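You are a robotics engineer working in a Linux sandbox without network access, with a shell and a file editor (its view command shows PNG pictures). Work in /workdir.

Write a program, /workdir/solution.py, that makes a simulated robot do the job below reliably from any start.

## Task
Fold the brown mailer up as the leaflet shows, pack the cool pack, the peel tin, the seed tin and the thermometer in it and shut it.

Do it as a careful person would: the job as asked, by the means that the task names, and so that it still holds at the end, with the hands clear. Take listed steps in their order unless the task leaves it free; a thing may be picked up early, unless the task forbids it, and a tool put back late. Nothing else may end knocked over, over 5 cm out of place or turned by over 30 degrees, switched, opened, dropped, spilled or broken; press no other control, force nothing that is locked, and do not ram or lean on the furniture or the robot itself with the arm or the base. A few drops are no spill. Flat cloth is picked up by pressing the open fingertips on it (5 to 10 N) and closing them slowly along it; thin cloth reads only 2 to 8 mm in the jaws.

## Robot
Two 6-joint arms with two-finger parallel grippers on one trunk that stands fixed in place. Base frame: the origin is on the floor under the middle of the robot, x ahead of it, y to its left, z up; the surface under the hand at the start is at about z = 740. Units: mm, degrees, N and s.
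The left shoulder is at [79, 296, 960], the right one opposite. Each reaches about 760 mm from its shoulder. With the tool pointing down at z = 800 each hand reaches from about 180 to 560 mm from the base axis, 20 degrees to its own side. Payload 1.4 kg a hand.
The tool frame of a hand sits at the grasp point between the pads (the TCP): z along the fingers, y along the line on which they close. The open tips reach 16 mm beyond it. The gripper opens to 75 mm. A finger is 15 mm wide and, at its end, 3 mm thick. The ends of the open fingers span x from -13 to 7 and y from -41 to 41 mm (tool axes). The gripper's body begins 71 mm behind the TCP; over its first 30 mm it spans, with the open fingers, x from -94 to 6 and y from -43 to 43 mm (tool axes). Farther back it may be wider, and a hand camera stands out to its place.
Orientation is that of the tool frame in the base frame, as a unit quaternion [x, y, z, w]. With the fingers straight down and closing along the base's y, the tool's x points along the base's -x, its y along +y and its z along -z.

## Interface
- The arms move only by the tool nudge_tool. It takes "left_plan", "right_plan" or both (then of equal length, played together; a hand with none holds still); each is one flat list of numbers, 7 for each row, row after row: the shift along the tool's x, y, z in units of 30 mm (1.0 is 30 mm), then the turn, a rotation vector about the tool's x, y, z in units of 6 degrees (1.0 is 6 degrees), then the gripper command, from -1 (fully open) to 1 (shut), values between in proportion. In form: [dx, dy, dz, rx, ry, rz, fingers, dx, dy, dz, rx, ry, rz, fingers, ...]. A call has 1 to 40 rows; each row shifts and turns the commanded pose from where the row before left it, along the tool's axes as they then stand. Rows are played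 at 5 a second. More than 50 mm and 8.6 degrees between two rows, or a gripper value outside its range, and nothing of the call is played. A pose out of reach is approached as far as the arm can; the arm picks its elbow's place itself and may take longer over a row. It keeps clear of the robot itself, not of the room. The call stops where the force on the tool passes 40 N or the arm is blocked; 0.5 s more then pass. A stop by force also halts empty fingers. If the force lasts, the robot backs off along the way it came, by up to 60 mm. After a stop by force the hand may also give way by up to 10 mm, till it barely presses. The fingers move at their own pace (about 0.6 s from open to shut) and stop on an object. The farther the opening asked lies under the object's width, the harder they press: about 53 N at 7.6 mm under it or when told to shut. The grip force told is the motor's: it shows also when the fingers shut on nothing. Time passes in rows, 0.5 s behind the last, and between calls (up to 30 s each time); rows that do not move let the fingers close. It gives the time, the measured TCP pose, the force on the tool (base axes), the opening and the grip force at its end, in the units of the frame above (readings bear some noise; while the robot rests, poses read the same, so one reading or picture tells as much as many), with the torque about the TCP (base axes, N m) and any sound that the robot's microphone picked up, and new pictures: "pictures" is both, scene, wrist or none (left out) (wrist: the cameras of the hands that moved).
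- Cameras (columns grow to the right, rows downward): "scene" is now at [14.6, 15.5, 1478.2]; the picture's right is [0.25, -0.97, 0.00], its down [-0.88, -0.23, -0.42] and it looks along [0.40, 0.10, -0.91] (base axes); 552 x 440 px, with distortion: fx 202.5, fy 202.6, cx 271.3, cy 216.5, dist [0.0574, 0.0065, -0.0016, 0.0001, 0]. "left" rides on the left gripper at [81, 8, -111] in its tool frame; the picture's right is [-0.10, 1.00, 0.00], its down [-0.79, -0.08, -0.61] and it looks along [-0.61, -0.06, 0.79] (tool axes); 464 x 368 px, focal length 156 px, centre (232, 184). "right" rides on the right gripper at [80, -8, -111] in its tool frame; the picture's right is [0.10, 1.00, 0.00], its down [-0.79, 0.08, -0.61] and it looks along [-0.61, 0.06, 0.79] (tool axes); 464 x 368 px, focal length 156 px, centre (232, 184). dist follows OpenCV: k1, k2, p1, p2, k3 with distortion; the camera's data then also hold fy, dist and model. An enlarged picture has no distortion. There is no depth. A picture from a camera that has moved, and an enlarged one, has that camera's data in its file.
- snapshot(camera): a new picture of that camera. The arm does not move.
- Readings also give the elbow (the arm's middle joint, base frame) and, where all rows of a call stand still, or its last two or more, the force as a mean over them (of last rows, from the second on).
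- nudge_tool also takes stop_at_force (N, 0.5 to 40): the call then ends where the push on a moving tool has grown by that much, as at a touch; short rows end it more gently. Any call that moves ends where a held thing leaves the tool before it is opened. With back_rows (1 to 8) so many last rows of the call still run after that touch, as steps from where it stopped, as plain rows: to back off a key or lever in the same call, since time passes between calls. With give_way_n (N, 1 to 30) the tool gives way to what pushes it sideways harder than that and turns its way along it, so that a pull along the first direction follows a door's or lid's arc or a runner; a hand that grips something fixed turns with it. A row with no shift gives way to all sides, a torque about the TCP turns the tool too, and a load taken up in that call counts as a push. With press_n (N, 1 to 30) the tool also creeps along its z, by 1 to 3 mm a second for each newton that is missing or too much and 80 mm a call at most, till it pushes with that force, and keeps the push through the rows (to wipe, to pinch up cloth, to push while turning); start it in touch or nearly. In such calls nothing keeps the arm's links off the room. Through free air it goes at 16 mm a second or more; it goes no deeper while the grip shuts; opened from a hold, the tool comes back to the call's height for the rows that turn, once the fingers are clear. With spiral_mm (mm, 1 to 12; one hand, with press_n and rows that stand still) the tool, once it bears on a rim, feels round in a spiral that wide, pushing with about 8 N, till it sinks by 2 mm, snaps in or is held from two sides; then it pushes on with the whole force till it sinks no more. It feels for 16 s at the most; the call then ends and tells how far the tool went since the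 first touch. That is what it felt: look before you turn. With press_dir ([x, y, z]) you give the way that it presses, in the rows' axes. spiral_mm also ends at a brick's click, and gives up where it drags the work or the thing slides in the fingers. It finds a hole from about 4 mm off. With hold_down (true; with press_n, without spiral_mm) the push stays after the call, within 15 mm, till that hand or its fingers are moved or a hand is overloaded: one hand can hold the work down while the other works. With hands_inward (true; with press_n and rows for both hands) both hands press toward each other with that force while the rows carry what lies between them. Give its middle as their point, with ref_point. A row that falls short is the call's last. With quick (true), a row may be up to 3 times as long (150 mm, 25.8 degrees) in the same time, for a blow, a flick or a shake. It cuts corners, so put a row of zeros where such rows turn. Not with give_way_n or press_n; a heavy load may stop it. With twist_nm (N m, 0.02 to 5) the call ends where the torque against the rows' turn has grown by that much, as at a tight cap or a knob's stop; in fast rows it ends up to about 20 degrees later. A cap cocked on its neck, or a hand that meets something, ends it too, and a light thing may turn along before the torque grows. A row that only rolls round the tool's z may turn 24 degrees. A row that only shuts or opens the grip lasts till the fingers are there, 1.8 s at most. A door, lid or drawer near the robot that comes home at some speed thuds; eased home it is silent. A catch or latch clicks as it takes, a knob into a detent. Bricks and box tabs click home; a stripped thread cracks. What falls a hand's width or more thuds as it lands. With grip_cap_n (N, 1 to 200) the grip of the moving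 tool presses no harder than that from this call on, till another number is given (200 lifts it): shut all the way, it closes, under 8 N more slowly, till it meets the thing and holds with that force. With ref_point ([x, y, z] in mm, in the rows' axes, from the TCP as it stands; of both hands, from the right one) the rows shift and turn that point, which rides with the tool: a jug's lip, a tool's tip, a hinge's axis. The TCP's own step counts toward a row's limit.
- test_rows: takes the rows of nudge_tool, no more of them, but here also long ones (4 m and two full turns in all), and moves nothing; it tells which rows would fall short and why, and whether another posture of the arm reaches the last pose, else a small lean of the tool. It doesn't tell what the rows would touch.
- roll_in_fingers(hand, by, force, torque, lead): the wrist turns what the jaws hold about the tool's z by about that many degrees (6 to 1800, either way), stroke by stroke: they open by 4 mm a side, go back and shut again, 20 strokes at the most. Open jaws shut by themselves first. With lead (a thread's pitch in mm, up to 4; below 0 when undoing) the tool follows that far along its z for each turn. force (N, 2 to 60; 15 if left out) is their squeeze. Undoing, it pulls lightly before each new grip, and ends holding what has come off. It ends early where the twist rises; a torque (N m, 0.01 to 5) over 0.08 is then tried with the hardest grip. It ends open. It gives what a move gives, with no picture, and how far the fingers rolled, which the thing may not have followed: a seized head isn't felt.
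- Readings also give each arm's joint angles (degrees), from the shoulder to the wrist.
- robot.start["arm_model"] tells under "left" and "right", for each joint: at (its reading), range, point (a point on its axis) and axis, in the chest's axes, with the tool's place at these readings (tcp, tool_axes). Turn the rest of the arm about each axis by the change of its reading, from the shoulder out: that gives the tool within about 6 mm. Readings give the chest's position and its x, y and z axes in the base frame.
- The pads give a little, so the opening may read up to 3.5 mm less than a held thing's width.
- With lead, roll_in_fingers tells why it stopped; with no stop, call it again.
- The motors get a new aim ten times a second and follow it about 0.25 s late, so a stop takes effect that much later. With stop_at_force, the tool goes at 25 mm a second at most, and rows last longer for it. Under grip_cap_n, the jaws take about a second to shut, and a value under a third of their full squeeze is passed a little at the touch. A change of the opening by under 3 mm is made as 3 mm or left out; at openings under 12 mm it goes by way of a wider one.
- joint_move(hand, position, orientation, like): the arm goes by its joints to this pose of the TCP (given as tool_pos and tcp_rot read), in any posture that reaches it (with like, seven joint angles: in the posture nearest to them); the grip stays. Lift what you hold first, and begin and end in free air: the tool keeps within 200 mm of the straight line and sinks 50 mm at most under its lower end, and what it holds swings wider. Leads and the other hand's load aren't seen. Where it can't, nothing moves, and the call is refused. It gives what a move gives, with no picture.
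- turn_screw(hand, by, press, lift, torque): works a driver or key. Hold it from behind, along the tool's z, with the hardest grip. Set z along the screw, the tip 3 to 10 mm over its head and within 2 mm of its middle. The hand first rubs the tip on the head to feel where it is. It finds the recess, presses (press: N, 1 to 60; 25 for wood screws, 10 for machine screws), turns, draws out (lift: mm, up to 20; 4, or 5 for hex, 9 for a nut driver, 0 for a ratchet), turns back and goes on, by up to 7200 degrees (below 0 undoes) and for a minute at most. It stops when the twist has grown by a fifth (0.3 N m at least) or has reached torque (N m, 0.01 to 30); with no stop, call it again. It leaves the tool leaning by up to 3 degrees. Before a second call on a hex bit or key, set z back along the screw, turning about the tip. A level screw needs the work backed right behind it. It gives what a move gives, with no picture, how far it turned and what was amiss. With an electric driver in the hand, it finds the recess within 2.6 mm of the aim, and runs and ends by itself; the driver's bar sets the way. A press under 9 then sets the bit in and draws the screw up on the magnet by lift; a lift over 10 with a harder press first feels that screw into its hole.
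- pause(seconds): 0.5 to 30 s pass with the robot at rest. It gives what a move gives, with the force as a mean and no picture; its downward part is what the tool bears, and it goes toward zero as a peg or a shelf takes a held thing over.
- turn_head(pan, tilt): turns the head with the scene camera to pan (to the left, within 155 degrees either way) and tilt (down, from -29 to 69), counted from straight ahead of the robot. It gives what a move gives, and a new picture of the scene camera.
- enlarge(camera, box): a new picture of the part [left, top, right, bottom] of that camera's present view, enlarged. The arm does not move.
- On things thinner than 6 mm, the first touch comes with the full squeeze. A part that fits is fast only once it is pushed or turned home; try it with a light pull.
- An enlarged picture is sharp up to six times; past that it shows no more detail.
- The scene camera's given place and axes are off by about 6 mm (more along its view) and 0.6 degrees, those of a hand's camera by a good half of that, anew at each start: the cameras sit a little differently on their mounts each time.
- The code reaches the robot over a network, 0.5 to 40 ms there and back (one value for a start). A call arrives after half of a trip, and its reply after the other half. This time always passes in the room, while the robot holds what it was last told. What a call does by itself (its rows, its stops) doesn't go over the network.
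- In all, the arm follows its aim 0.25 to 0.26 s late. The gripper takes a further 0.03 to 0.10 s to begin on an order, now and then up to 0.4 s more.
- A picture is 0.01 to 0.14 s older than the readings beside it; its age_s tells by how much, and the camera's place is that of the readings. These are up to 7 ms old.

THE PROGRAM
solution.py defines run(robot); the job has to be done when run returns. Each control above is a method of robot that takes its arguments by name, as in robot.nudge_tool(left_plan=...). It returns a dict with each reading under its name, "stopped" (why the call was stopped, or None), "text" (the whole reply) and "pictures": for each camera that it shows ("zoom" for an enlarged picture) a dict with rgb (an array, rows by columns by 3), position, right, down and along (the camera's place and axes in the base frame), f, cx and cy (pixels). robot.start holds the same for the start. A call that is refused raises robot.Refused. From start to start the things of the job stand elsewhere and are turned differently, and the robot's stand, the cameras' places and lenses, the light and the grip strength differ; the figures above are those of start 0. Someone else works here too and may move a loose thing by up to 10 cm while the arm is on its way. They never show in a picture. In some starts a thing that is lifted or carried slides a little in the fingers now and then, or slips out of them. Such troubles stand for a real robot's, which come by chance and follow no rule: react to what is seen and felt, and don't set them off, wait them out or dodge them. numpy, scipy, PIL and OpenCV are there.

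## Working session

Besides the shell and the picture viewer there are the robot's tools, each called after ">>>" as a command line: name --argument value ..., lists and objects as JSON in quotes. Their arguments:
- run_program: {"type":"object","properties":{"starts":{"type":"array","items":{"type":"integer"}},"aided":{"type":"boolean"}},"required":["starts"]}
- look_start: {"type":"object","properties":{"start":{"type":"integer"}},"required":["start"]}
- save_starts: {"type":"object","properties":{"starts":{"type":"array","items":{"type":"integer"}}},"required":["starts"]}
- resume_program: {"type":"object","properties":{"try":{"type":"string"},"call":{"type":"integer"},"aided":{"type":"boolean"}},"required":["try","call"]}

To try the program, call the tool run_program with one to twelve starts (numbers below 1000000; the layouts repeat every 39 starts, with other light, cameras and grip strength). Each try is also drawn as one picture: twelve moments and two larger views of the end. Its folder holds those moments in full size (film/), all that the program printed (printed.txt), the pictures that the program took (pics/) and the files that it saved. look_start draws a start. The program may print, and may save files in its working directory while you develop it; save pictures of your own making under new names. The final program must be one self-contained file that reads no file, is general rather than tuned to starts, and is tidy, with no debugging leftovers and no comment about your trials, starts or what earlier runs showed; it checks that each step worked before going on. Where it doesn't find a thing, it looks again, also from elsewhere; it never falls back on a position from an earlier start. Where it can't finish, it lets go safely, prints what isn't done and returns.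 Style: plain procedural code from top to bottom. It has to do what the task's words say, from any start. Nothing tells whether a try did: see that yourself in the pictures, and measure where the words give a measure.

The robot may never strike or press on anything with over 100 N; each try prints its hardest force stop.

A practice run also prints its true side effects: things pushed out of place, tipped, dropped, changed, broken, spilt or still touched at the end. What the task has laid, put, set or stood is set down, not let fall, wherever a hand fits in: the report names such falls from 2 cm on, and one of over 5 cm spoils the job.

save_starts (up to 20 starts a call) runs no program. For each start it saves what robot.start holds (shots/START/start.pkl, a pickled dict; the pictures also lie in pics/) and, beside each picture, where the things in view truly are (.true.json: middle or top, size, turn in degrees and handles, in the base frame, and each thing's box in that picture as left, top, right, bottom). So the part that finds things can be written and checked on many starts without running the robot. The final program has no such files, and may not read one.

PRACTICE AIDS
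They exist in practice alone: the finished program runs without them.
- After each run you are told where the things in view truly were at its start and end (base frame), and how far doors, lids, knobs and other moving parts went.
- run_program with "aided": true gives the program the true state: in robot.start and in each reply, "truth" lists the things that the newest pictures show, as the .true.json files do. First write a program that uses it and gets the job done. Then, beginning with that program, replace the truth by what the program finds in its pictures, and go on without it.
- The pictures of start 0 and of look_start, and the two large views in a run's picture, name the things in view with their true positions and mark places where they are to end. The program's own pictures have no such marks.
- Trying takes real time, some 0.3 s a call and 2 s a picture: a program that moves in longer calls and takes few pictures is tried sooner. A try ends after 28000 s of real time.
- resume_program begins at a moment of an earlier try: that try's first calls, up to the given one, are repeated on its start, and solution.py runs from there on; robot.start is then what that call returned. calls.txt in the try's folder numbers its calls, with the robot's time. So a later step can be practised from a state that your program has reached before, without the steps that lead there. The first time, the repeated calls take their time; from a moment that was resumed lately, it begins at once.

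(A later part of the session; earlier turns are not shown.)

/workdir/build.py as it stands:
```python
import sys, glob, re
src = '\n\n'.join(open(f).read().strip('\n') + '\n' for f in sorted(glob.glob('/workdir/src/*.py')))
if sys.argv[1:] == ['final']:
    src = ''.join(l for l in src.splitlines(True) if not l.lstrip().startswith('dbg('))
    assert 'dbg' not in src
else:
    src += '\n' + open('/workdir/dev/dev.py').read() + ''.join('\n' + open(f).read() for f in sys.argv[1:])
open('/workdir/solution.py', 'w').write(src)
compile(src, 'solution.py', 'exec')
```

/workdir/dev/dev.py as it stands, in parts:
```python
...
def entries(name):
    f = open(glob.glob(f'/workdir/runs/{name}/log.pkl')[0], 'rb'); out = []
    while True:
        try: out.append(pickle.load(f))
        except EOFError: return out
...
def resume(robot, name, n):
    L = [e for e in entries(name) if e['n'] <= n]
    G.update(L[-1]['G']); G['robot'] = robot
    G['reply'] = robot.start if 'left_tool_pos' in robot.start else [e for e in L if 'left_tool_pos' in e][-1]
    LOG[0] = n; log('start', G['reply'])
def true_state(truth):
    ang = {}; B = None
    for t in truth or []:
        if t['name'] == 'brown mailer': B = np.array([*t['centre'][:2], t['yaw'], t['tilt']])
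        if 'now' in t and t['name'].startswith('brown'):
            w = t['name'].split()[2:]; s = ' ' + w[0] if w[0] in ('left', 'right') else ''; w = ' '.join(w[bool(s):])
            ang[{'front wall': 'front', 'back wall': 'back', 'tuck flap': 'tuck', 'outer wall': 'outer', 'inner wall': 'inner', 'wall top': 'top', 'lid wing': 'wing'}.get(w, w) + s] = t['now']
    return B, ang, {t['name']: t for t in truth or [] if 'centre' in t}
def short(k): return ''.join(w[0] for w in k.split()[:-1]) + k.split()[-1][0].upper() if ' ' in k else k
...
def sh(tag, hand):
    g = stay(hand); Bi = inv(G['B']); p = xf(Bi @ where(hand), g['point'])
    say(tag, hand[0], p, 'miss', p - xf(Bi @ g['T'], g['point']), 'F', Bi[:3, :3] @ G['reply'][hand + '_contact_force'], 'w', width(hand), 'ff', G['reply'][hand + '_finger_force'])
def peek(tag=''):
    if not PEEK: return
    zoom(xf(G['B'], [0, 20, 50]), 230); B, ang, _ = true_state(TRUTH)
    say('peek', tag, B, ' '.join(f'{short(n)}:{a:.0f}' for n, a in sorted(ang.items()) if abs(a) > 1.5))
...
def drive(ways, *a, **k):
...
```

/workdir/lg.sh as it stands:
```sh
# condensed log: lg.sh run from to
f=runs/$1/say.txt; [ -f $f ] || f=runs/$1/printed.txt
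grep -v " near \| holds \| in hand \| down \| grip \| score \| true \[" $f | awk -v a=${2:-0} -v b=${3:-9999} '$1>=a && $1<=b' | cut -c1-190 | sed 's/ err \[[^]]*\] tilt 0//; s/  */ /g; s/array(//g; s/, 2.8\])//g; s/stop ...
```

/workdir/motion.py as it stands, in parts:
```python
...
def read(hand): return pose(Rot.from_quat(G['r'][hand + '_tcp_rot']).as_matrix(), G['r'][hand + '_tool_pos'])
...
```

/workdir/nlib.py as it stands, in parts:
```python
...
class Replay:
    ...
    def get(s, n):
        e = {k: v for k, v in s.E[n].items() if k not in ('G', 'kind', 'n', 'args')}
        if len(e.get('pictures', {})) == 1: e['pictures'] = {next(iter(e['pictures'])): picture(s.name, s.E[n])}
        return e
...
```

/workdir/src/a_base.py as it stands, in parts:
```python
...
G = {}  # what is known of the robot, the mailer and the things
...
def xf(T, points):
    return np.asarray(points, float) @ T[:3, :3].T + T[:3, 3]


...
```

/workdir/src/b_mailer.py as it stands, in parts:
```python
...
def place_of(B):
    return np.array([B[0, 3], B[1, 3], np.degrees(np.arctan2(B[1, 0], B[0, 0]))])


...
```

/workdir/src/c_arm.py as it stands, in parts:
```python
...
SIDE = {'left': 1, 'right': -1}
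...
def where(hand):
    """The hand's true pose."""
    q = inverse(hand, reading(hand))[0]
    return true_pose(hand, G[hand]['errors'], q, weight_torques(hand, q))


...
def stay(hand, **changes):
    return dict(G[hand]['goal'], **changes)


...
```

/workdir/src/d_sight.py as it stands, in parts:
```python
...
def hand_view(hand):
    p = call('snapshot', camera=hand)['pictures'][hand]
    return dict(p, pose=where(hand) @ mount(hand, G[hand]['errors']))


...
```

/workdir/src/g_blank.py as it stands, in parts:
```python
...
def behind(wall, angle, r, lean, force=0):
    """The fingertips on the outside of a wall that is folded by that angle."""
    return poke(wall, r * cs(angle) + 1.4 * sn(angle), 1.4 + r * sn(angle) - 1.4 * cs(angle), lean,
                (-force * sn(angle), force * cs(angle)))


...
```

```bash
cd /workdir && cat > tmp/txt.py <<'EOF'
exec(open('/workdir/nlib.py').read())
name=sys.argv[1]; a,b=int(sys.argv[2]),int(sys.argv[3])
for e in entries(name):
    if a<=e['n']<=b and e['kind']!='mark':
        t=e.get('text','')
        lines=[l for l in t.split('\n') if 'reach' in l or 'stop' in l or 'meet' in l or 'heard' in l or 'short' in l]
        ar=e.get('args',{})
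        print(e['n'],e['kind'],{k:(len(v)//7 if 'plan' in k else v) for k,v in ar.items() if k not in('box','orientation','like')}, [l[:300] for l in lines])
        if '-p' in sys.argv and 'left_tool_pos' in e: print('    L',e['left_tool_pos'],e['left_contact_force'],e['left_grip_width'],' R',e['right_tool_pos'],e['right_contact_force'],e['right_grip_width'])
EOF
python3 tmp/txt.py 109_start23 283 300 -p; python3 tmp/txt.py 109_start49 344 346 -p; python3 tmp/txt.py 109_start49 371 373 -p;  python3 tmp/txt.py 109_start52 272 274 -p
```

```text
283 nudge_tool {'right_plan': 8} ['stopped in row 8 (right hand): the held thing left the tool; the commanded pose is now the measured one']
    L [386.1, 10.8, 768.9] [-0.9, 1.8, 5.8] 0.0  R [380.0, -89.7, 788.4] [1.6, 0.8, -0.2] 9.2
284 nudge_tool {'right_plan': 6, 'left_plan': 6} []
    L [384.9, 9.7, 767.1] [-1.4, 0.4, 22.6] 0.0  R [379.6, -89.3, 790.1] [-2.4, -4.8, -5.6] 8.5
285 nudge_tool {'right_plan': 3} []
    L [384.9, 9.7, 767.1] [-3.0, 0.9, 21.5] 0.0  R [379.6, -89.3, 790.1] [-3.3, -4.3, -0.3] 8.5
286 nudge_tool {'right_plan': 4, 'grip_cap_n': 16} []
    L [384.9, 9.7, 767.2] [-2.2, 1.6, 21.8] 0.0  R [379.6, -89.3, 790.3] [-3.9, -4.1, -0.1] 8.8
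287 nudge_tool {'right_plan': 17} ['right hand out of reach, approached as far as the arm can: row 8 (row 8: the arm would meet the other arm; short by 4.0 mm and 0.0 degrees)']
    L [385.2, 9.6, 766.7] [-2.1, 3.2, 19.7] 0.0  R [378.5, -89.8, 785.8] [-0.1, -0.3, 18.1] 8.8
288 nudge_tool {'left_plan': 2, 'grip_cap_n': 200} ['left hand out of reach, approached as far as the arm can: row 1 (row 1: the arm would meet the other arm; short by 11.0 mm and 2.0 degrees)']
    L [385.2, 9.6, 766.7] [-2.4, 1.9, 19.5] 0.0  R [378.5, -89.8, 785.8] [0.3, -1.7, 16.9] 8.8
289 nudge_tool {'left_plan': 1, 'grip_cap_n': 200} []
    L [384.6, 9.1, 766.1] [-1.9, 2.6, 22.3] 0.0  R [378.6, -89.8, 785.7] [-0.5, -1.1, 17.2] 8.8
290 nudge_tool {'right_plan': 1, 'grip_cap_n': 200} []
    L [384.7, 9.3, 766.1] [-3.5, 2.6, 24.0] 0.0  R [376.9, -90.8, 780.5] [-1.7, -1.9, 2.0] 21.1
291 nudge_tool {'left_plan': 5} ['left hand out of reach, approached as far as the arm can: row 1 (row 1: the arm would meet the other arm; short by 33.0 mm and 0.0 degrees)']
    L [384.7, 9.3, 766.1] [-3.8, 2.8, 23.6] 0.0  R [376.9, -90.8, 780.4] [-1.8, -2.6, 2.6] 21.1
292 nudge_tool {'left_plan': 1, 'grip_cap_n': 200} []
    L [384.7, 9.3, 766.1] [-3.6, 2.4, 24.5] 0.0  R [376.9, -90.8, 780.4] [-2.6, -1.9, 2.1] 21.1
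293 nudge_tool {'right_plan': 1, 'grip_cap_n': 200} []
    L [384.7, 9.3, 766.1] [-2.7, 3.1, 22.4] 0.0  R [375.6, -91.6, 779.0] [2.3, 1.8, 1.4] 33.0
294 nudge_tool {'left_plan': 5} ['left hand out of reach, approached as far as the arm can: row 1 (row 1: the arm would meet the other arm; short by 30.0 mm and 0.0 degrees)']
    L [384.8, 9.3, 766.2] [-3.0, 2.2, 22.4] 0.0  R [375.5, -91.6, 779.0] [1.6, 1.0, 1.4] 33.0
295 nudge_tool {'left_plan': 1, 'grip_cap_n': 200} []
    L [384.8, 9.3, 766.2] [-3.4, 1.9, 24.1] 0.0  R [375.5, -91.6, 778.9] [1.3, 1.1, -0.5] 33.0
296 nudge_tool {'right_plan': 1, 'grip_cap_n': 200} []
    L [384.8, 9.3, 766.2] [-3.4, 2.4, 23.8] 0.0  R [375.5, -91.2, 779.0] [-0.7, -0.8, -0.4] 44.9
297 nudge_tool {'left_plan': 6} ['left hand out of reach, approached as far as the arm can: row 1 (row 1: the arm would meet the other arm; short by 25.0 mm and 0.0 degrees)']
    L [384.8, 9.3, 766.2] [-3.1, 3.6, 23.2] 0.0  R [375.5, -91.2, 779.0] [-0.6, -0.3, 0.2] 44.9
298 nudge_tool {'left_plan': 1, 'grip_cap_n': 200} []
    L [384.9, 9.3, 766.2] [-3.3, 2.4, 23.2] 0.0  R [375.5, -91.2, 779.0] [0.9, -1.2, -0.3] 44.9
299 nudge_tool {'right_plan': 1, 'grip_cap_n': 200} []
    L [384.9, 9.3, 766.2] [-2.9, 3.2, 22.8] 0.0  R [375.3, -91.1, 778.8] [-0.4, 0.2, 1.8] 57.1
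300 nudge_tool {'left_plan': 5} ['left hand out of reach, approached as far as the arm can: row 1 (row 1: the arm would meet the other arm; short by 31.0 mm and 0.0 degrees)']
    L [384.9, 9.3, 766.2] [-2.9, 2.4, 23.2] 0.0  R [375.3, -91.1, 778.8] [0.1, -0.1, 1.7] 57.1
344 nudge_tool {'left_plan': 4, 'grip_cap_n': 16} []
    L [382.2, 76.5, 795.0] [-3.1, 3.3, 1.4] 9.0  R [381.2, -24.7, 760.5] [-3.9, -4.2, 24.5] 0.0
345 nudge_tool {'left_plan': 17} ['left hand out of reach, approached as far as the arm can: row 9 (row 9: the arm would meet the other arm; short by 4.0 mm and 0.0 degrees)', 'heard: click, click']
    L [382.6, 77.9, 788.0] [-2.2, 1.6, 19.9] 9.4  R [381.4, -24.7, 760.5] [-3.3, -4.8, 25.9] 0.0
346 nudge_tool {'left_plan': 1, 'grip_cap_n': 200} []
    L [378.0, 80.8, 781.0] [0.0, 0.3, 2.2] 21.4  R [381.3, -24.8, 760.6] [-3.8, -3.9, 24.5] 0.0
371 nudge_tool {'left_plan': 4, 'grip_cap_n': 16} []
    L [379.0, 76.8, 792.8] [4.6, -1.7, -0.1] 9.0  R [383.2, -26.0, 761.1] [-2.8, -1.6, 23.3] 0.0
372 nudge_tool {'left_plan': 17} ['left hand out of reach, approached as far as the arm can: row 7 (row 7: the arm would meet the other arm; short by 3.0 mm and 0.0 degrees)']
    L [379.1, 78.4, 789.6] [-6.6, 3.7, 21.6] 9.4  R [383.4, -26.0, 761.1] [-3.5, -2.0, 22.0] 0.0
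373 nudge_tool {'left_plan': 1, 'grip_cap_n': 200} []
    L [375.8, 81.1, 783.2] [-0.7, -0.5, 2.1] 21.1  R [383.2, -26.0, 761.2] [-4.2, -2.7, 22.8] 0.0
272 nudge_tool {'right_plan': 6} ['stops so far: 1, the hardest at 40 N']
    L [369.3, 41.3, 752.2] [-3.8, 3.6, 22.1] 0.0  R [293.3, -160.4, 808.5] [2.1, -1.0, -4.0] 0.0
273 nudge_tool {'right_plan': 11} ["right hand out of reach, approached as far as the arm can: row 6 (row 6: the arm would meet the robot's body; short by 8.0 mm and 0.0 degrees)", 'stops so far: 1, the hardest at 40 N']
    L [369.3, 41.3, 752.3] [-3.0, 2.4, 22.8] 0.0  R [292.7, -123.4, 786.4] [0.9, -1.9, 3.7] 0.0
274 nudge_tool {'left_plan': 2, 'grip_cap_n': 200} ['stops so far: 1, the hardest at 40 N']
    L [371.3, 39.5, 754.6] [-4.9, 3.6, 2.6] 0.0  R [292.9, -123.4, 786.4] [0.5, -2.3, 3.3] 0.0
```

```bash
cd /workdir && sh lg.sh 109_start20 190 240; python3 tmp/txt.py 109_start20 200 222 -p | cut -c1-200; sh lg.sh 109_start21 200 240
```

```text
195 STOPPED  16 (left hand): the force on the tool passed its limit at 40 N (t
195 FAILED folding the front wall up  16 (left hand): the force on the tool passed its limit at 40 N (the readings are from after the stop)
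203 look [346. -62. 0.] front:82/82 back:73 lid:-21/-24
203 MARK turning the mailer to face the robot t=345
203 TILTED left 12
212 look [391. 2. -90.] front:84 back:74 lid:-23 tuck:19 feR:-8/-8 feL:-8/-8
212 MARK folding the right ears in t=374
229 look [391. 1. -89.] front:78 back:74 lid:-24 feR:82/85 beR:83/84
229 MARK folding the left ears in t=425
200 nudge_tool {'left_plan': 13, 'right_plan': 13} ['stops so far: 1, the hardest at 40 N']
    L [292.5, 308.4, 905.2] [2.2, -0.7, 0.5] 0.0  R [292.4, -309.3, 907.0] [3.6, 0.4, 0.7] 0.0
201 joint_move {'hand': 'left', 'position': [300.16377141955445, 309.78133434026915, 909.9289173805092]} ['stops so far: 1, the hardest at 40 N']
    L [300.5, 310.9, 909.1] [0.2, -1.5, -2.8] 0.0  R [291.4, -312.0, 906.9] [4.2, 0.6, 1.0] 0.0
202 joint_move {'hand': 'right', 'position': [289.5524916633253, -313.924074054798, 903.7364483688829]} ['stops so far: 1, the hardest at 40 N']
    L [300.6, 310.9, 909.2] [0.1, -1.4, -2.9] 0.0  R [287.9, -315.3, 904.0] [1.9, 1.2, 2.1] 0.0
203 enlarge {'camera': 'scene'} []
204 nudge_tool {'left_plan': 24, 'right_plan': 24} ['stops so far: 1, the hardest at 40 N']
    L [331.9, -130.0, 1022.3] [-3.5, 8.2, -4.1] 45.0  R [293.3, -442.9, 900.3] [-2.8, 1.4, -1.2] 0.0
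205 nudge_tool {'left_plan': 6} ['stops so far: 1, the hardest at 40 N']
    L [334.5, -131.6, 846.3] [-2.7, 4.1, 0.7] 45.0  R [293.4, -443.0, 900.4] [-2.8, 1.7, -0.7] 0.0
206 nudge_tool {'left_plan': 3} ['stops so far: 1, the hardest at 40 N']
    L [332.9, -130.7, 786.6] [-0.2, 1.2, 1.9] 45.0  R [293.5, -443.0, 900.5] [-3.0, 1.3, -0.7] 0.0
207 nudge_tool {'left_plan': 4} ['stops so far: 1, the hardest at 40 N']
    L [334.4, -132.8, 785.0] [3.8, -6.5, 2.2] 2.1  R [293.6, -443.0, 900.5] [-3.0, -0.5, -1.2] 0.0
208 nudge_tool {'left_plan': 23} ['stops so far: 1, the hardest at 40 N']
    L [334.7, -8.9, 786.8] [3.4, -4.2, -2.6] 2.1  R [293.8, -443.1, 900.7] [-1.3, 0.6, -0.9] 0.0
209 nudge_tool {'left_plan': 4} ['stops so far: 1, the hardest at 40 N']
    L [333.0, -8.1, 785.1] [-1.5, 0.4, 0.0] 45.1  R [293.8, -443.2, 900.7] [-1.4, 0.4, 0.3] 0.0
210 nudge_tool {'left_plan': 4} ['stops so far: 1, the hardest at 40 N']
    L [336.3, -13.1, 881.5] [0.5, 0.3, -1.8] 45.1  R [294.1, -443.3, 901.0] [-2.2, -0.1, 0.4] 0.0
211 nudge_tool {'left_plan': 10, 'right_plan': 10} ['stops so far: 1, the hardest at 40 N']
    L [295.8, 308.9, 909.9] [2.9, -0.4, 0.6] 45.1  R [293.1, -309.9, 902.5] [4.7, -1.1, 0.8] 0.0
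212 enlarge {'camera': 'scene'} []
213 nudge_tool {'left_plan': 10} ['stops so far: 1, the hardest at 40 N']
    L [376.2, 18.9, 873.8] [-4.2, 3.1, -0.1] 0.0  R [292.7, -309.4, 902.4] [2.0, 0.0, -0.6] 0.0
214 nudge_tool {'left_plan': 5} ['stops so far: 1, the hardest at 40 N']
    L [375.9, 20.7, 773.8] [-0.9, 0.2, 2.1] 0.0  R [292.6, -309.4, 902.4] [1.7, -0.1, 0.5] 0.0
215 nudge_tool {'left_plan': 4} ['stops so far: 1, the hardest at 40 N']
    L [375.9, 21.3, 763.5] [-3.3, 2.1, 23.8] 0.0  R [292.6, -309.4, 902.4] [1.7, 0.2, -0.7] 0.0
216 nudge_tool {'left_plan': 1} ['stops so far: 1, the hardest at 40 N']
    L [375.6, 20.4, 764.4] [-1.1, 0.4, 16.4] 0.0  R [292.6, -309.4, 902.4] [0.9, -0.3, -0.1] 0.0
217 nudge_tool {'left_plan': 1} ['stops so far: 1, the hardest at 40 N']
    L [375.7, 20.7, 763.4] [-5.3, 4.6, 22.1] 0.0  R [292.6, -309.4, 902.4] [2.1, 0.0, -0.4] 0.0
218 nudge_tool {'right_plan': 9} ['stops so far: 1, the hardest at 40 N']
    L [375.6, 20.7, 763.4] [-4.2, 3.1, 21.6] 0.0  R [504.1, -175.6, 792.7] [-5.8, 0.6, 1.7] 0.0
219 nudge_tool {'right_plan': 20} ['stops so far: 1, the hardest at 40 N']
    L [375.7, 20.6, 763.4] [-3.9, 2.8, 21.5] 0.0  R [415.8, -65.9, 762.7] [1.7, 0.3, -3.0] 0.0
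220 pause {'seconds': 6} ['stops so far: 1, the hardest at 40 N']
    L [375.8, 20.5, 763.4] [-3.9, 2.4, 21.9] 0.0  R [417.8, -66.2, 763.3] [1.7, -0.8, -2.4] 0.0
221 nudge_tool {'right_plan': 8} ['stops so far: 1, the hardest at 40 N']
    L [375.8, 20.4, 763.4] [-4.1, 3.3, 21.5] 0.0  R [457.5, -173.7, 803.7] [0.7, 1.7, -3.0] 0.0
222 nudge_tool {'right_plan': 4} ['stops so far: 1, the hardest at 40 N']
    L [375.8, 20.4, 763.4] [-2.6, 3.0, 21.8] 0.0  R [290.4, -175.1, 795.1] [1.9, -0.3, -3.1] 0.0
205 look [367. -69. 8.] front:79/79 back:69 lid:-16/-22
205 MARK turning the mailer to face the robot t=346
205 TILTED left 16
214 look [391. 6. -89.] front:82 back:71 lid:-17 tuck:15 feR:-5/-5 feL:-3/-5
214 MARK folding the right ears in t=374
229 look [392. 5. -89.] front:73 back:72 lid:-20 feR:84/85 beR:85/84
229 MARK folding the left ears in t=426
```

```bash
cd /workdir && cat > tmp/fw.py <<'EOF'
exec(open('/workdir/nlib.py').read())
import re
for d in sorted(glob.glob('/workdir/runs/%s_start*' % sys.argv[1]), key=lambda s:int(s.split('start')[-1])):
    name=d.split('/')[-1]; E=entries(name)
    m=[e['n'] for e in E if e['kind']=='mark' and e['tag'].startswith('folding the front wall')]
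    if not m: continue
    m2=[e['n'] for e in E if e['kind']=='mark' and e['tag'].startswith('turning')]
    print('==',name)
    for e in E:
        if m[0]<e['n']<=(m2 or [999])[0] and e['kind'] in('nudge_tool','pause'):
            ar=e['args']; n=max(len(ar.get(h+'_plan',[])) for h in SIDE)//7
            if e['kind']=='pause' or n==18 or e['stopped']:
                G.update(e['G']); G['reply']=e; Bi=inv(G['B'])
                s=''
                for h in SIDE:
                    p=xf(Bi@where(h),stay(h)['point']); s+=' %s %s F %s'%(h[0],p,Bi[:3,:3]@e[h+'_contact_force'])
                print(e['n'],e['kind'][:5],n,s,(e['stopped'] or '')[:32])
    e=[e for e in E if e['kind']=='enlarge' and e['n']==m2[0]][0]; a=true_state(e['truth'])[1]
    print('   ', {short(k):v for k,v in a.items() if abs(v)>1}, place_of(e['G']['B']))
EOF
python3 tmp/fw.py 109 | cut -c1-200
```

```text
== 109_start15
214 nudge 18  l [-19.7 -20.6  23.2] F [  1.1 -12.6  14.2] r [ 1.3 13.6  0.9] F [ 1.4  2.4 17.9] 
215 pause 0  l [-20.1 -19.7  22.1] F [ 0.5 -7.4 11.9] r [ 1.5 13.7  0.9] F [ 0.6  1.5 19.2] 
    {'front': 88.9, 'feR': -19.3, 'feL': -19.3, 'tuck': 17.4, 'lid': -25.6, 'back': 84.2} [ 347.    84.1 -176.1]
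== 109_start16
167 nudge 18  l [-1.1 13.4  0.6] F [ 0.7 -0.3 20.1] r [ 19.1 -19.   23.6] F [  3.1 -13.5  11.4] 
168 pause 0  l [-1.2 13.6  0.6] F [ 0.   0.1 19.8] r [ 19.5 -18.2  22.3] F [-0.6 -7.3 10.2] 
    {'feL': -20.5, 'front': 89.1, 'tuck': 17.1, 'feR': -20.5, 'lid': -23.9, 'back': 83.6} [338.2 -66.3   3.1]
== 109_start17
174 nudge 18  l [-2.2 13.7  1.4] F [ 0.3 -0.6 17.7] r [ 20.2 -19.3  23.3] F [ -1.4 -12.9  15. ] 
175 pause 0  l [-2.4 13.9  1.4] F [-0.9  0.1 18. ] r [ 20.6 -18.8  22.3] F [ 2.  -8.1 10.2] 
    {'front': 89.3, 'feL': -21.2, 'tuck': 17.2, 'feR': -21.2, 'lid': -25.1, 'back': 83.4} [358.  -76.3  -6. ]
== 109_start18
214 nudge 18  l [-18.6 -19.3  24.7] F [  0.2 -11.7  12.6] r [ 2.8 14.   0.7] F [ 0.6  0.6 16.3] 
215 pause 0  l [-18.6 -18.7  24. ] F [-0.2 -9.6 11.6] r [ 3.  14.4  0.7] F [ 0.   1.3 16.6] 
    {'feR': -15.8, 'front': 88.0, 'tuck': 17.1, 'feL': -15.8, 'lid': -24.7, 'back': 83.4} [347.6  78.6 177.2]
== 109_start19
213 nudge 18  l [-1.7 13.9  1.5] F [-0.6  0.4 18.3] r [ 21.  -18.7  24.4] F [ -0.7 -11.9  13.6] 
214 pause 0  l [-2.  14.2  1.6] F [-0.2  0.5 19.4] r [ 21.7 -18.   23.4] F [-1.3 -6.4 11.1] 
    {'feL': -20.0, 'front': 89.1, 'feR': -20.0, 'tuck': 17.5, 'lid': -25.4, 'back': 83.4} [337.9 -85.2  -0.3]
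== 109_start20
195 nudge 18  l [-1.8 14.5  3.7] F [ 3.2 -4.6  4. ] r [ 23.1 -20.   27.6] F [ 3.4 -3.8  1.7] stopped in row 16 (left hand): t
    {'tuck': 16.9, 'feL': -8.0, 'front': 82.1, 'lid': -24.0, 'feR': -8.0} [343.  -74.5  -3. ]
== 109_start21
197 nudge 18  l [-2.2 15.1  2.7] F [-4.3  7.6  4.7] r [ 19.7 -20.   29.5] F [-1.2 -1.7  3.3] stopped in row 14 (left hand): t
    {'feL': -4.9, 'tuck': 17.3, 'front': 79.2, 'lid': -22.0, 'feR': -4.9} [364.6 -85.2   4.4]
== 109_start23
203 nudge 18  l [-19.  -19.6  24. ] F [  0.7 -12.4  12.9] r [ 3.  13.   1.2] F [ 0.8  0.9 18.7] 
204 pause 0  l [-19.  -19.   23.5] F [ 0.3 -9.3 11.1] r [ 3.1 13.2  1.2] F [-0.5  0.1 17.8] 
    {'feR': -14.8, 'front': 87.8, 'tuck': 17.2, 'feL': -14.8, 'lid': -25.7, 'back': 83.7} [341.   81.3 179. ]
== 109_start24
184 nudge 18  l [-1.2 12.3  1.1] F [-0.5  0.1 18.3] r [ 20.7 -18.   24.6] F [ -1.1 -10.8  12.2] 
185 pause 0  l [-1.3 12.5  1.1] F [-0.8 -0.5 20.1] r [ 20.8 -17.3  23.5] F [-0.2 -7.2 10.8] 
    {'front': 89.0, 'feL': -19.8, 'feR': -19.8, 'tuck': 17.2, 'lid': -26.0, 'back': 83.7} [340.1 -84.3  -3.7]
== 109_start40
201 nudge 18  l [-0.8 15.3  2.1] F [-0.5  0.6 20.8] r [ 19.4 -18.2  23.9] F [ -4.3 -11.2  12.8] 
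202 pause 0  l [-0.9 15.7  2.1] F [-0.5  0.9 21.6] r [ 19.3 -17.2  22.5] F [-0.7 -7.7 10.3] 
    {'feL': -21.5, 'front': 89.5, 'tuck': 17.3, 'feR': -21.5, 'lid': -24.8, 'beL': -13.1} [357.8 -88.9   1.9]
== 109_start49
207 nudge 18  l [-2.5 14.   2.1] F [-1.4  1.2 20.2] r [ 19.7 -19.9  22.6] F [ -2.  -12.2  14.3] 
208 pause 0  l [-2.9 15.1  1.9] F [-1.8  1.3 20.8] r [ 19.7 -18.   21. ] F [ 1.7 -7.7  8.2] 
    {'feL': -21.5, 'front': 89.5, 'tuck': 17.0, 'feR': -21.5, 'lid': -25.4, 'beL': -14.6} [379.2 -74.3  -1.4]
== 109_start52
205 nudge 18  l [-2.  12.9  1.8] F [-1.6  1.4 19.3] r [ 21.7 -20.1  22.4] F [ -1.5 -11.3  12.5] 
206 pause 0  l [-2.9 14.5  1.8] F [-1.5  1.5 19.5] r [ 21.4 -18.8  22.1] F [-0.  -8.9 11.6] 
    {'feL': -13.5, 'front': 87.5, 'tuck': 17.3, 'feR': -13.5, 'lid': -26.5, 'beL': -18.0} [379.4 -73.1  -2.9]
```

```bash
cd /workdir && cat > tmp/x.py <<'EOF'
def run(robot):
    global PEEK
    resume(robot, '109_start21', 196)
    hand, wall = 'right', 'front'
    def way(angle, force, r=0):
        return behind(wall, angle, r or 50 - angle / 25, 60, force)
    A = np.linspace((136, 6.5), (146, 20), 18)
    PEEK = True
    sh('0', 'left'); sh('0', 'right')
    for part in (A[:6], A[6:9], A[9:11], A[11:13], A[13:15], A[15:]):
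        try: drive({hand: [way(*a) for a in part]})
        except Stopped as e: print(e)
        sh('a', 'left'); sh('a', 'right'); peek()
    hand_view('left'); hand_view('right')
EOF
python3 build.py tmp/x.py; grep -n "" runs/109_start21/calls.txt | sed -n 195,200p | cut -c1-150
```

```text
195:195 328.0 s nudge_tool
196:196 332.1 s nudge_tool
197:197 335.4 s nudge_tool
198:198 336.2 s nudge_tool
199:199 336.9 s nudge_tool
200:200 338.7 s nudge_tool
```

>>> resume_program --try "109_start21" --call 196 --aided true

```text
start 21: the program ran to its end; ended at 340 s after 14 calls; force stops 1, the hardest at 40 N; side effects: post box is still touched; post box front is still touched; picture: runs/110_start21/film.png
truly, at the start (base frame, mm): brown mailer middle [389.0, -7.0, 741.0], turned 41.0 degrees; cool pack middle [386.0, 360.0, 749.0], turned -120.0 degrees; brown mailer inside top [387.0, -4.0, 743.0], turned 41.0 degrees; peel tin middle [610.0, 251.0, 749.0], turned 120.0 degrees; seed tin middle [529.0, -241.0, 749.0], turned 27.0 degrees; thermometer middle [424.0, -229.0, 748.0], turned -109.0 degrees; brown mailer left front ear middle [358.0, -146.0, 741.0], turned to -0.0 degrees (shut 90.0, open 0.0); brown mailer left outer wall middle [297.0, -87.0, 741.0], turned to -0.0 degrees (shut 90.0, open 0.0); brown mailer left wall top middle [272.0, -108.0, 741.0], turned to 0.0 degrees (shut 90.0, open 0.0); brown mailer lid middle [278.0, 121.0, 741.0], turned to -0.0 degrees (shut 90.0, open 0.0); brown mailer left inner wall middle [248.0, -129.0, 741.0], turned to 0.0 degrees (shut 90.0, open 0.0); brown mailer right lid wing middle [356.0, 190.0, 741.0], turned to 0.0 degrees (shut 90.0, open 0.0); brown mailer tuck flap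 middle [226.0, 182.0, 741.0], turned to -0.0 degrees (shut 90.0, open 0.0); brown mailer front wall middle [445.0, -71.0, 741.0], turned to 0.0 degrees (shut 90.0, open 0.0); brown mailer back wall middle [333.0, 58.0, 741.0], turned to -0.0 degrees (shut 90.0, open 0.0); brown mailer right back ear middle [421.0, 132.0, 741.0], turned to 0.0 degrees (shut 90.0, open 0.0)
truly, at the end (base frame, mm): brown mailer middle [369.0, -79.0, 741.0], turned 5.0 degrees; cool pack middle [386.0, 360.0, 749.0], turned -120.0 degrees; brown mailer inside top [369.0, -75.0, 743.0], turned 5.0 degrees; peel tin middle [483.0, 430.0, 749.0], turned 68.0 degrees; seed tin middle [425.0, -406.0, 749.0], turned 43.0 degrees; thermometer middle [547.0, -408.0, 748.0], turned -179.0 degrees; brown mailer front wall middle [372.0, -113.0, 759.0], turned to 143.6 degrees (shut 90.0, open 0.0); brown mailer back wall middle [363.0, -17.0, 770.0], turned to 77.7 degrees (shut 90.0, open 0.0); brown mailer right outer wall middle [491.0, -68.0, 742.0], turned to 0.2 degrees (shut 90.0, open 0.0); brown mailer lid middle [360.0, 20.0, 844.0], turned to -22.0 degrees (shut 90.0, open 0.0); brown mailer left front ear middle [260.0, -129.0, 765.0], turned to -19.2 degrees (shut 90.0, open 0.0); brown mailer right back ear middle [477.0, -5.0, 768.0], turned to -5.3 degrees (shut 90.0, open 0.0); brown mailer left outer wall middle [247.0, -90.0, 742.0], turned to 0.9 degrees (shut 90.0, open 0.0); brown mailer left back ear middle [249.0, -25.0, 768.0], turned to -5.3 degrees (shut 90.0, open 0.0); brown mailer left wall top middle [215.0, -93.0, 742.0], turned to -0.1 degrees (shut 90.0, open 0.0); brown mailer right lid wing middle [463.0, 30.0, 844.0], turned to -0.7 degrees (shut 90.0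, open 0.0)
truly, parts that move: brown mailer left front ear turns from 90 (shut) to 0 (open) degrees: -0 at the start, -19.2 to 0.2 on the way, -19.2 at the end; brown mailer left outer wall turns from 90 (shut) to 0 (open) degrees: -0 at the start, -0 to 0.9 on the way, 0.9 at the end; brown mailer left wall top turns from 90 (shut) to 0 (open) degrees: 0 at the start, -0.1 to 0 on the way, -0.1 at the end; brown mailer lid turns from 90 (shut) to 0 (open) degrees: -0 at the start, -44.8 to 6.5 on the way, -22 at the end; brown mailer left inner wall turns from 90 (shut) to 0 (open) degrees: 0 at the start, -0.1 to 0 on the way, -0.1 at the end; brown mailer right lid wing turns from 90 (shut) to 0 (open) degrees: 0 at the start, -8.8 to 0.3 on the way, -0.7 at the end; brown mailer tuck flap turns from 90 (shut) to 0 (open) degrees: -0 at the start, -0 to 44.9 on the way, 17.3 at the end; brown mailer front wall turns from 90 (shut) to 0 (open) degrees: 0 at the start, 0 to 143.6 on the way, 143.6 at the end
196 0 l [-2. 14. -0.] miss [-2.   2.  -1.2] F [ 0.9 -1.8 18.8] w 0.0 ff 44.9
196 0 r [ 19.8 -26.3  31.3] miss [-4.2 -0.8 -2. ] F [-2.7 -6.1  5.4] w 0.0 ff 44.8
197 a l [-2.  14.1 -0. ] miss [-2.   2.1 -1.2] F [ 0.3 -0.2 20. ] w 0.0 ff 45.2
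197 a r [ 19.6 -23.3  28.9] miss [-4.4  0.6 -2.7] F [  0.5 -10.5   4.7] w 0.0 ff 44.4
198 peek  [370. -88.   4.   0.] back:81 beL:-5 beR:-5 front:140 feL:-10 feR:-10 lid:-22
199 STOPPED stopped in row 3 (left hand): the force on the tool passed its limit at 40 N (th
stopped in row 3 (left hand): the force on the tool passed its limit at 40 N (the readings are from after the stop); the commanded pose is now the measured one
199 a l [-1.7 14.5  2.8] miss [0. 0. 0.] F [ 4.6 -7.6  4.3] w 0.0 ff 44.6
199 a r [ 20.1 -21.6  29.8] miss [0. 0. 0.] F [-0.1 -3.4  3.1] w 0.0 ff 44.8
200 peek  [370. -85.   4.   0.] back:79 beL:-5 beR:-5 front:140 feL:-12 feR:-12 lid:-22
201 a l [-2.3 15.6  3.2] miss [-0.6  1.1  0.5] F [ 1.2 -2.4  4.9] w 0.0 ff 44.8
201 a r [ 19.2 -17.6  28. ] miss [-4.8  4.9 -1.9] F [ 1.2 -7.   7.1] w 0.0 ff 43.6
202 peek  [369. -82.   5.   0.] back:78 beL:-5 beR:-5 front:141 feL:-12 feR:-12 lid:-22
203 a l [-2.5 16.1  3.3] miss [-0.8  1.6  0.5] F [ 0.9 -1.2  3.4] w 0.0 ff 44.6
203 a r [ 19.2 -15.8  27.2] miss [-4.8  6.1 -1.9] F [ 3.2 -6.3  8.8] w 0.0 ff 44.2
204 peek  [369. -80.   5.   0.] back:78 beL:-5 beR:-5 front:142 feL:-15 feR:-15 lid:-22
205 a l [-2.6 16.1  3.2] miss [-0.9  1.6  0.4] F [0.3 0.7 3.4] w 0.0 ff 44.5
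205 a r [ 19.  -14.8  26.4] miss [-5.   6.6 -2. ] F [-1.4 -4.7 11.6] w 0.0 ff 44.9
206 peek  [369. -80.   5.   0.] back:78 beL:-5 beR:-5 front:142 feL:-16 feR:-16 lid:-22
207 a l [-2.8 16.3  3.1] miss [-1.   1.8  0.3] F [ 0.6 -0.   3.6] w 0.0 ff 44.7
207 a r [ 18.6 -14.   25.4] miss [-5.4  6.7 -1.8] F [ 1.6 -6.7 12.2] w 0.0 ff 44.7
208 peek  [369. -79.   5.   0.] back:78 beL:-5 beR:-5 front:144 feL:-19 feR:-19 lid:-22
```

```bash
cd /workdir && for n in 19:335:365 49:407:440 16:292:325 40:335:375; do IFS=: read s a b <<< "$n"; echo "== $s"; awk -v a=$a -v b=$b '$1>=a && $1<=b' runs/109_start$s/say.txt | cut -c1-200 | sed 's/  */ /g; s/np.float64//g'; done
```

```text
== 19
336 cap l [-86.3 -14.1 36.3] miss [-1.3 -0.1 0.3] F [ 3.6 6.4 -1.1] w 8.9 ff 18.1
337 heard click, click
337 seat l [-88.1 -13.9 16. ] miss [-3.1 0.1 -5. ] F [-0.6 -1.4 19.8] w 9.2 ff 15.0
341 press l [-89.5 -17.6 59.5] miss [-1.3 -3.6 -2.5] F [-0.5 -0.9 23.3] w 0.0 ff 39.9
348 look [393. -4. -90.] err [-1.7 -2. 0.3] tilt 0 front:89 back:89 lid:-24 oL:88/90 tL:80/93 iL:97/86
348 MARK packing the cool pack t=735
349 cool pack [548. 404. 0. 0.] true [550.0, 407.0, 749.0] 180.0 0
349 grip cool pack ('left', (0.0), 0, 25, 75)
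351 near [-10.1 6.4 0. ] 1.70
353 holds l [-415.5 145.6 10.8] miss [-1.3 -1. -1.7] F [ 0.4 -2.6 1.4] w 49.4 ff 31.7
356 in hand [2. 1.6] 1.31 49.4
357 down l [-32.3 2.4 16.1] miss [-0.3 0.4 2.3] F [-1.3 -2. 6.8] w 49.4 ff 30.9
361 look [ 395. -16. -100.] err [-1.5 -2.6 -0.5] tilt 0 front:89 back:89 lid:-24 tuck:16 feR:82/90 beR:80/90 oR:90/90 tR:90/90 iR:87/90 feL:84/90 beL:84 oL:88/90 tL:80/93 iL:97/86
362 cool pack [403. 31. -1. 3.] true [405.0, 32.0, 752.0] 179.0 0
362 AGAIN packing the cool pack
362 grip cool pack None
362 grip cool pack None
362 grip cool pack None
362 grip cool pack None
362 grip cool pack None
362 grip cool pack None
362 grip cool pack None
362 grip cool pack None
362 grip cool pack None
362 grip cool pack None
362 grip cool pack None
362 grip cool pack None
362 grip cool pack None
362 grip cool pack None
362 grip cool pack None
362 grip cool pack None
362 grip cool pack None
362 grip cool pack None
362 grip cool pack None
== 49
407 look [394. -3. -91.] err [-7.2 -0. 0.4] tilt 0 front:91 back:90 lid:-25 oL:89/90 tL:81/87 iL:97/93
407 MARK packing the cool pack t=835
408 cool pack [610. 450. 40. 0.] true [624.0, 457.0, 749.0] 40.0 0
408 grip cool pack ('left', (40.0), 0, 30, 75)
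410 near [-7.1 4.5 0.8] 1.72
412 holds l [-463.1 197. 1.2] miss [ -3.1 -7.6 -11.3] F [ 4.8 -12.7 27.4] w 49.5 ff 26.3
415 in hand [19. -1.5] 1.67 49.5
416 STOPPED stopped in row 8 (left hand): the force on the tool passed its limit at 59 N (th
418 down l [-463.6 202.2 5.6] miss [-3.6 -2.4 -5.4] F [ 0.5 -2.3 8.6] w 49.5 ff 31.4
420 FAILED packing the cool pack stopped in row 8 (left hand): the force on the tool passed its limit at 59 N (the readings are from after the stop); the commanded pose is now the measured one
426 look [393. -35. -99.] err [-7.9 -0.7 0.7] tilt 0 front:91 back:90 lid:-25 tuck:14 feR:83/90 beR:83/90 oR:90/90 tR:86/90 iR:92/89 feL:87/90 beL:84 oL:89/90 tL:81/94 iL:97/86
427 cool pack [610. 461. 41. 0.] true [624.0, 467.0, 749.0] 40.0 0
427 AGAIN packing the cool pack
427 grip cool pack ('left', (40.8), 0, 30, 75)
429 near [-7. 3.5 -0.8] 1.72
431 holds l [-526.2 127.2 11. ] miss [ 0.2 0.2 -1.5] F [-0.5 1.6 3.4] w 49.5 ff 31.1
434 in hand [-5.7 3. ] 1.25 49.5
435 down l [-33. 10.2 18.4] miss [-1. 0.1 4.6] F [-1.8 -5.3 15.4] w 49.5 ff 31.6
439 look [ 397. -40. -104.] err [-7.5 -0.5 0.5] tilt 0 front:91 back:90 lid:-25/-25 tuck:14 feR:83/90 beR:83/90 oR:90/90 tR:86/90 iR:92/89 feL:87/90 beL:84 oL:89/90 tL:81/94 iL:97
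440 cool pack [416. -5. 171. 3.] true [427.0, -6.0, 752.0] -10.0 0
440 MARK packing the peel tin t=903
== 16
292 press l [-92. -17. 59.5] miss [-3.8 -3. -2.5] F [-2. -1.5 25.1] w 0.0 ff 43.7
297 look [396. 2. -90.] err [-7.1 -2.2 -0.9] tilt 0 front:90 back:89 lid:-26 oL:89/90 tL:84/91 iL:93/88
297 MARK packing the cool pack t=624
298 cool pack [251. 400. 79. 0.] true [257.0, 406.0, 749.0] 79.0 0
298 grip cool pack ('left', (79.2), 0, 25, 75)
300 near [-4.3 2.9 0.8] 1.72
301 STOPPED stopped in row 6 (left hand): the force on the tool passed its limit at 47 N (th
301 FAILED packing the cool pack stopped in row 6 (left hand): the force on the tool passed its limit at 47 N (the readings are from after the stop); the commanded pose is now the measured one
307 look [396. 2. -90.] err [-7.1 -2.2 -0.9] tilt 0 front:90 back:89 lid:-26 tuck:21 feR:83/90 beR:82 oR:90/90 tR:85/84 iR:93/95 feL:83/90 beL:84 oL:89/90 tL:84/91 iL:93/88
308 cool pack [251. 399. 79. 0.] true [257.0, 406.0, 749.0] 79.0 0
308 AGAIN packing the cool pack
308 grip cool pack ('left', (79.2), 0, 25, 75)
310 near [-3.9 2.5 -0.4] 1.72
312 holds l [-401.9 -150.6 10.6] miss [-1.6 -2.2 -1.9] F [ 1.4 -0.3 0.1] w 49.6 ff 27.8
315 in hand [6.1 0.5] 1.53 49.6
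316 down l [-32.5 -5.6 13.4] miss [-0.5 -3.5 -0.4] F [-0.7 -0.6 6.9] w 49.6 ff 27.7
320 look [396. 2. -90.] err [-7.1 -1.9 -0.9] tilt 0 front:90 back:89 lid:-26 tuck:21 feR:83/90 beR:82 oR:90/90 tR:85/84 iR:93/95 feL:83/90 beL:84 oL:89/90 tL:84/91 iL:93/88
321 cool pack [389. 34. -1. 3.] true [403.0, 37.0, 752.0] 0.0 0
321 AGAIN packing the cool pack
321 grip cool pack ('left', (11.2), 12, 25, 75)
323 near [3.9 3.1 2.4] 1.30
325 holds l [-36.3 -5. 13.9] miss [-0.8 -2. -1.4] F [-1.8 -2.8 4.2] w 54.1 ff 27.2
== 40
335 look [393. -0. -91.] err [-0.9 0.8 -0.8] tilt 0 front:91 back:89 lid:-25 oL:90/90 tL:86/92 iL:92/87
335 MARK packing the cool pack t=691
336 cool pack score 0.43
339 cool pack [420. 403. -1. 0.] true [426.0, 402.0, 749.0] -1.0 0
339 grip cool pack ('left', (-1.2), 0, 25, 75)
341 near [-9.5 2.7 0.4] 1.72
343 holds l [-409.6 9.2 8.1] miss [-3.1 -3.3 -4.4] F [ 1.3 -4.5 9.6] w 49.6 ff 26.0
346 in hand [17.5 -0.5] 1.51 49.6
347 down l [-32.6 -15.1 14.7] miss [-0.6 -1.6 0.9] F [0.5 0. 1.5] w 49.6 ff 26.0
351 look [393. -0. -91.] err [-0.6 0.8 -0.8] tilt 0 front:91 back:89 lid:-25 tuck:19 feR:84/90 beR:82 oR:88/90 tR:86/88 iR:91/91 feL:84/90 beL:83 oL:90/90 tL:86/92 iL:92/87
352 cool pack [387. 32. -1. 3.] true [395.0, 32.0, 752.0] -1.0 0
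352 AGAIN packing the cool pack
352 grip cool pack ('left', (10.8), 12, 25, 75)
354 near [2.5 2.1 0.4] 1.34
356 holds l [-34.9 -3.9 14.3] miss [-0.2 0.3 -1. ] F [-2.9 -4.1 1.4] w 52.2 ff 27.5
359 in hand [-2.6 -0.5] 1.39 52.2
360 down l [-31.3 4.6 14.2] miss [ 0.7 -2. 0.4] F [ 0. -0.1 3.3] w 52.1 ff 26.8
364 look [394. 1. -91.] err [-0.3 1.1 -0.1] tilt 0 front:91 back:89 lid:-25 tuck:19 feR:84/90 beR:82 oR:88/90 tR:86/88 iR:91/91 feL:84/90 beL:83 oL:90/90 tL:86/92 iL:92/87
365 cool pack [401. 31. 171. 3.] true [405.0, 29.0, 752.0] -9.0 0
365 MARK packing the peel tin t=751
366 peel tin [546. 404. 0. 0.] true [546.0, 403.0, 749.0] 18.0 0
366 grip peel tin ('left', 345, 0, 25, 74)
368 near [-8.1 6. 0. ] 1.49
370 holds l [-412.6 136.6 7.6] miss [-1.1 -0.1 -4.9] F [ 1.5 -4.9 4. ] w 44.3 ff 28.7
373 in hand [-12.8 4.4] -0.36 44.3
374 down l [32.5 1.1 15.1] miss [ 0.5 -2.9 1.3] F [-1. -0.7 3.2] w 44.3 ff 28.2
```

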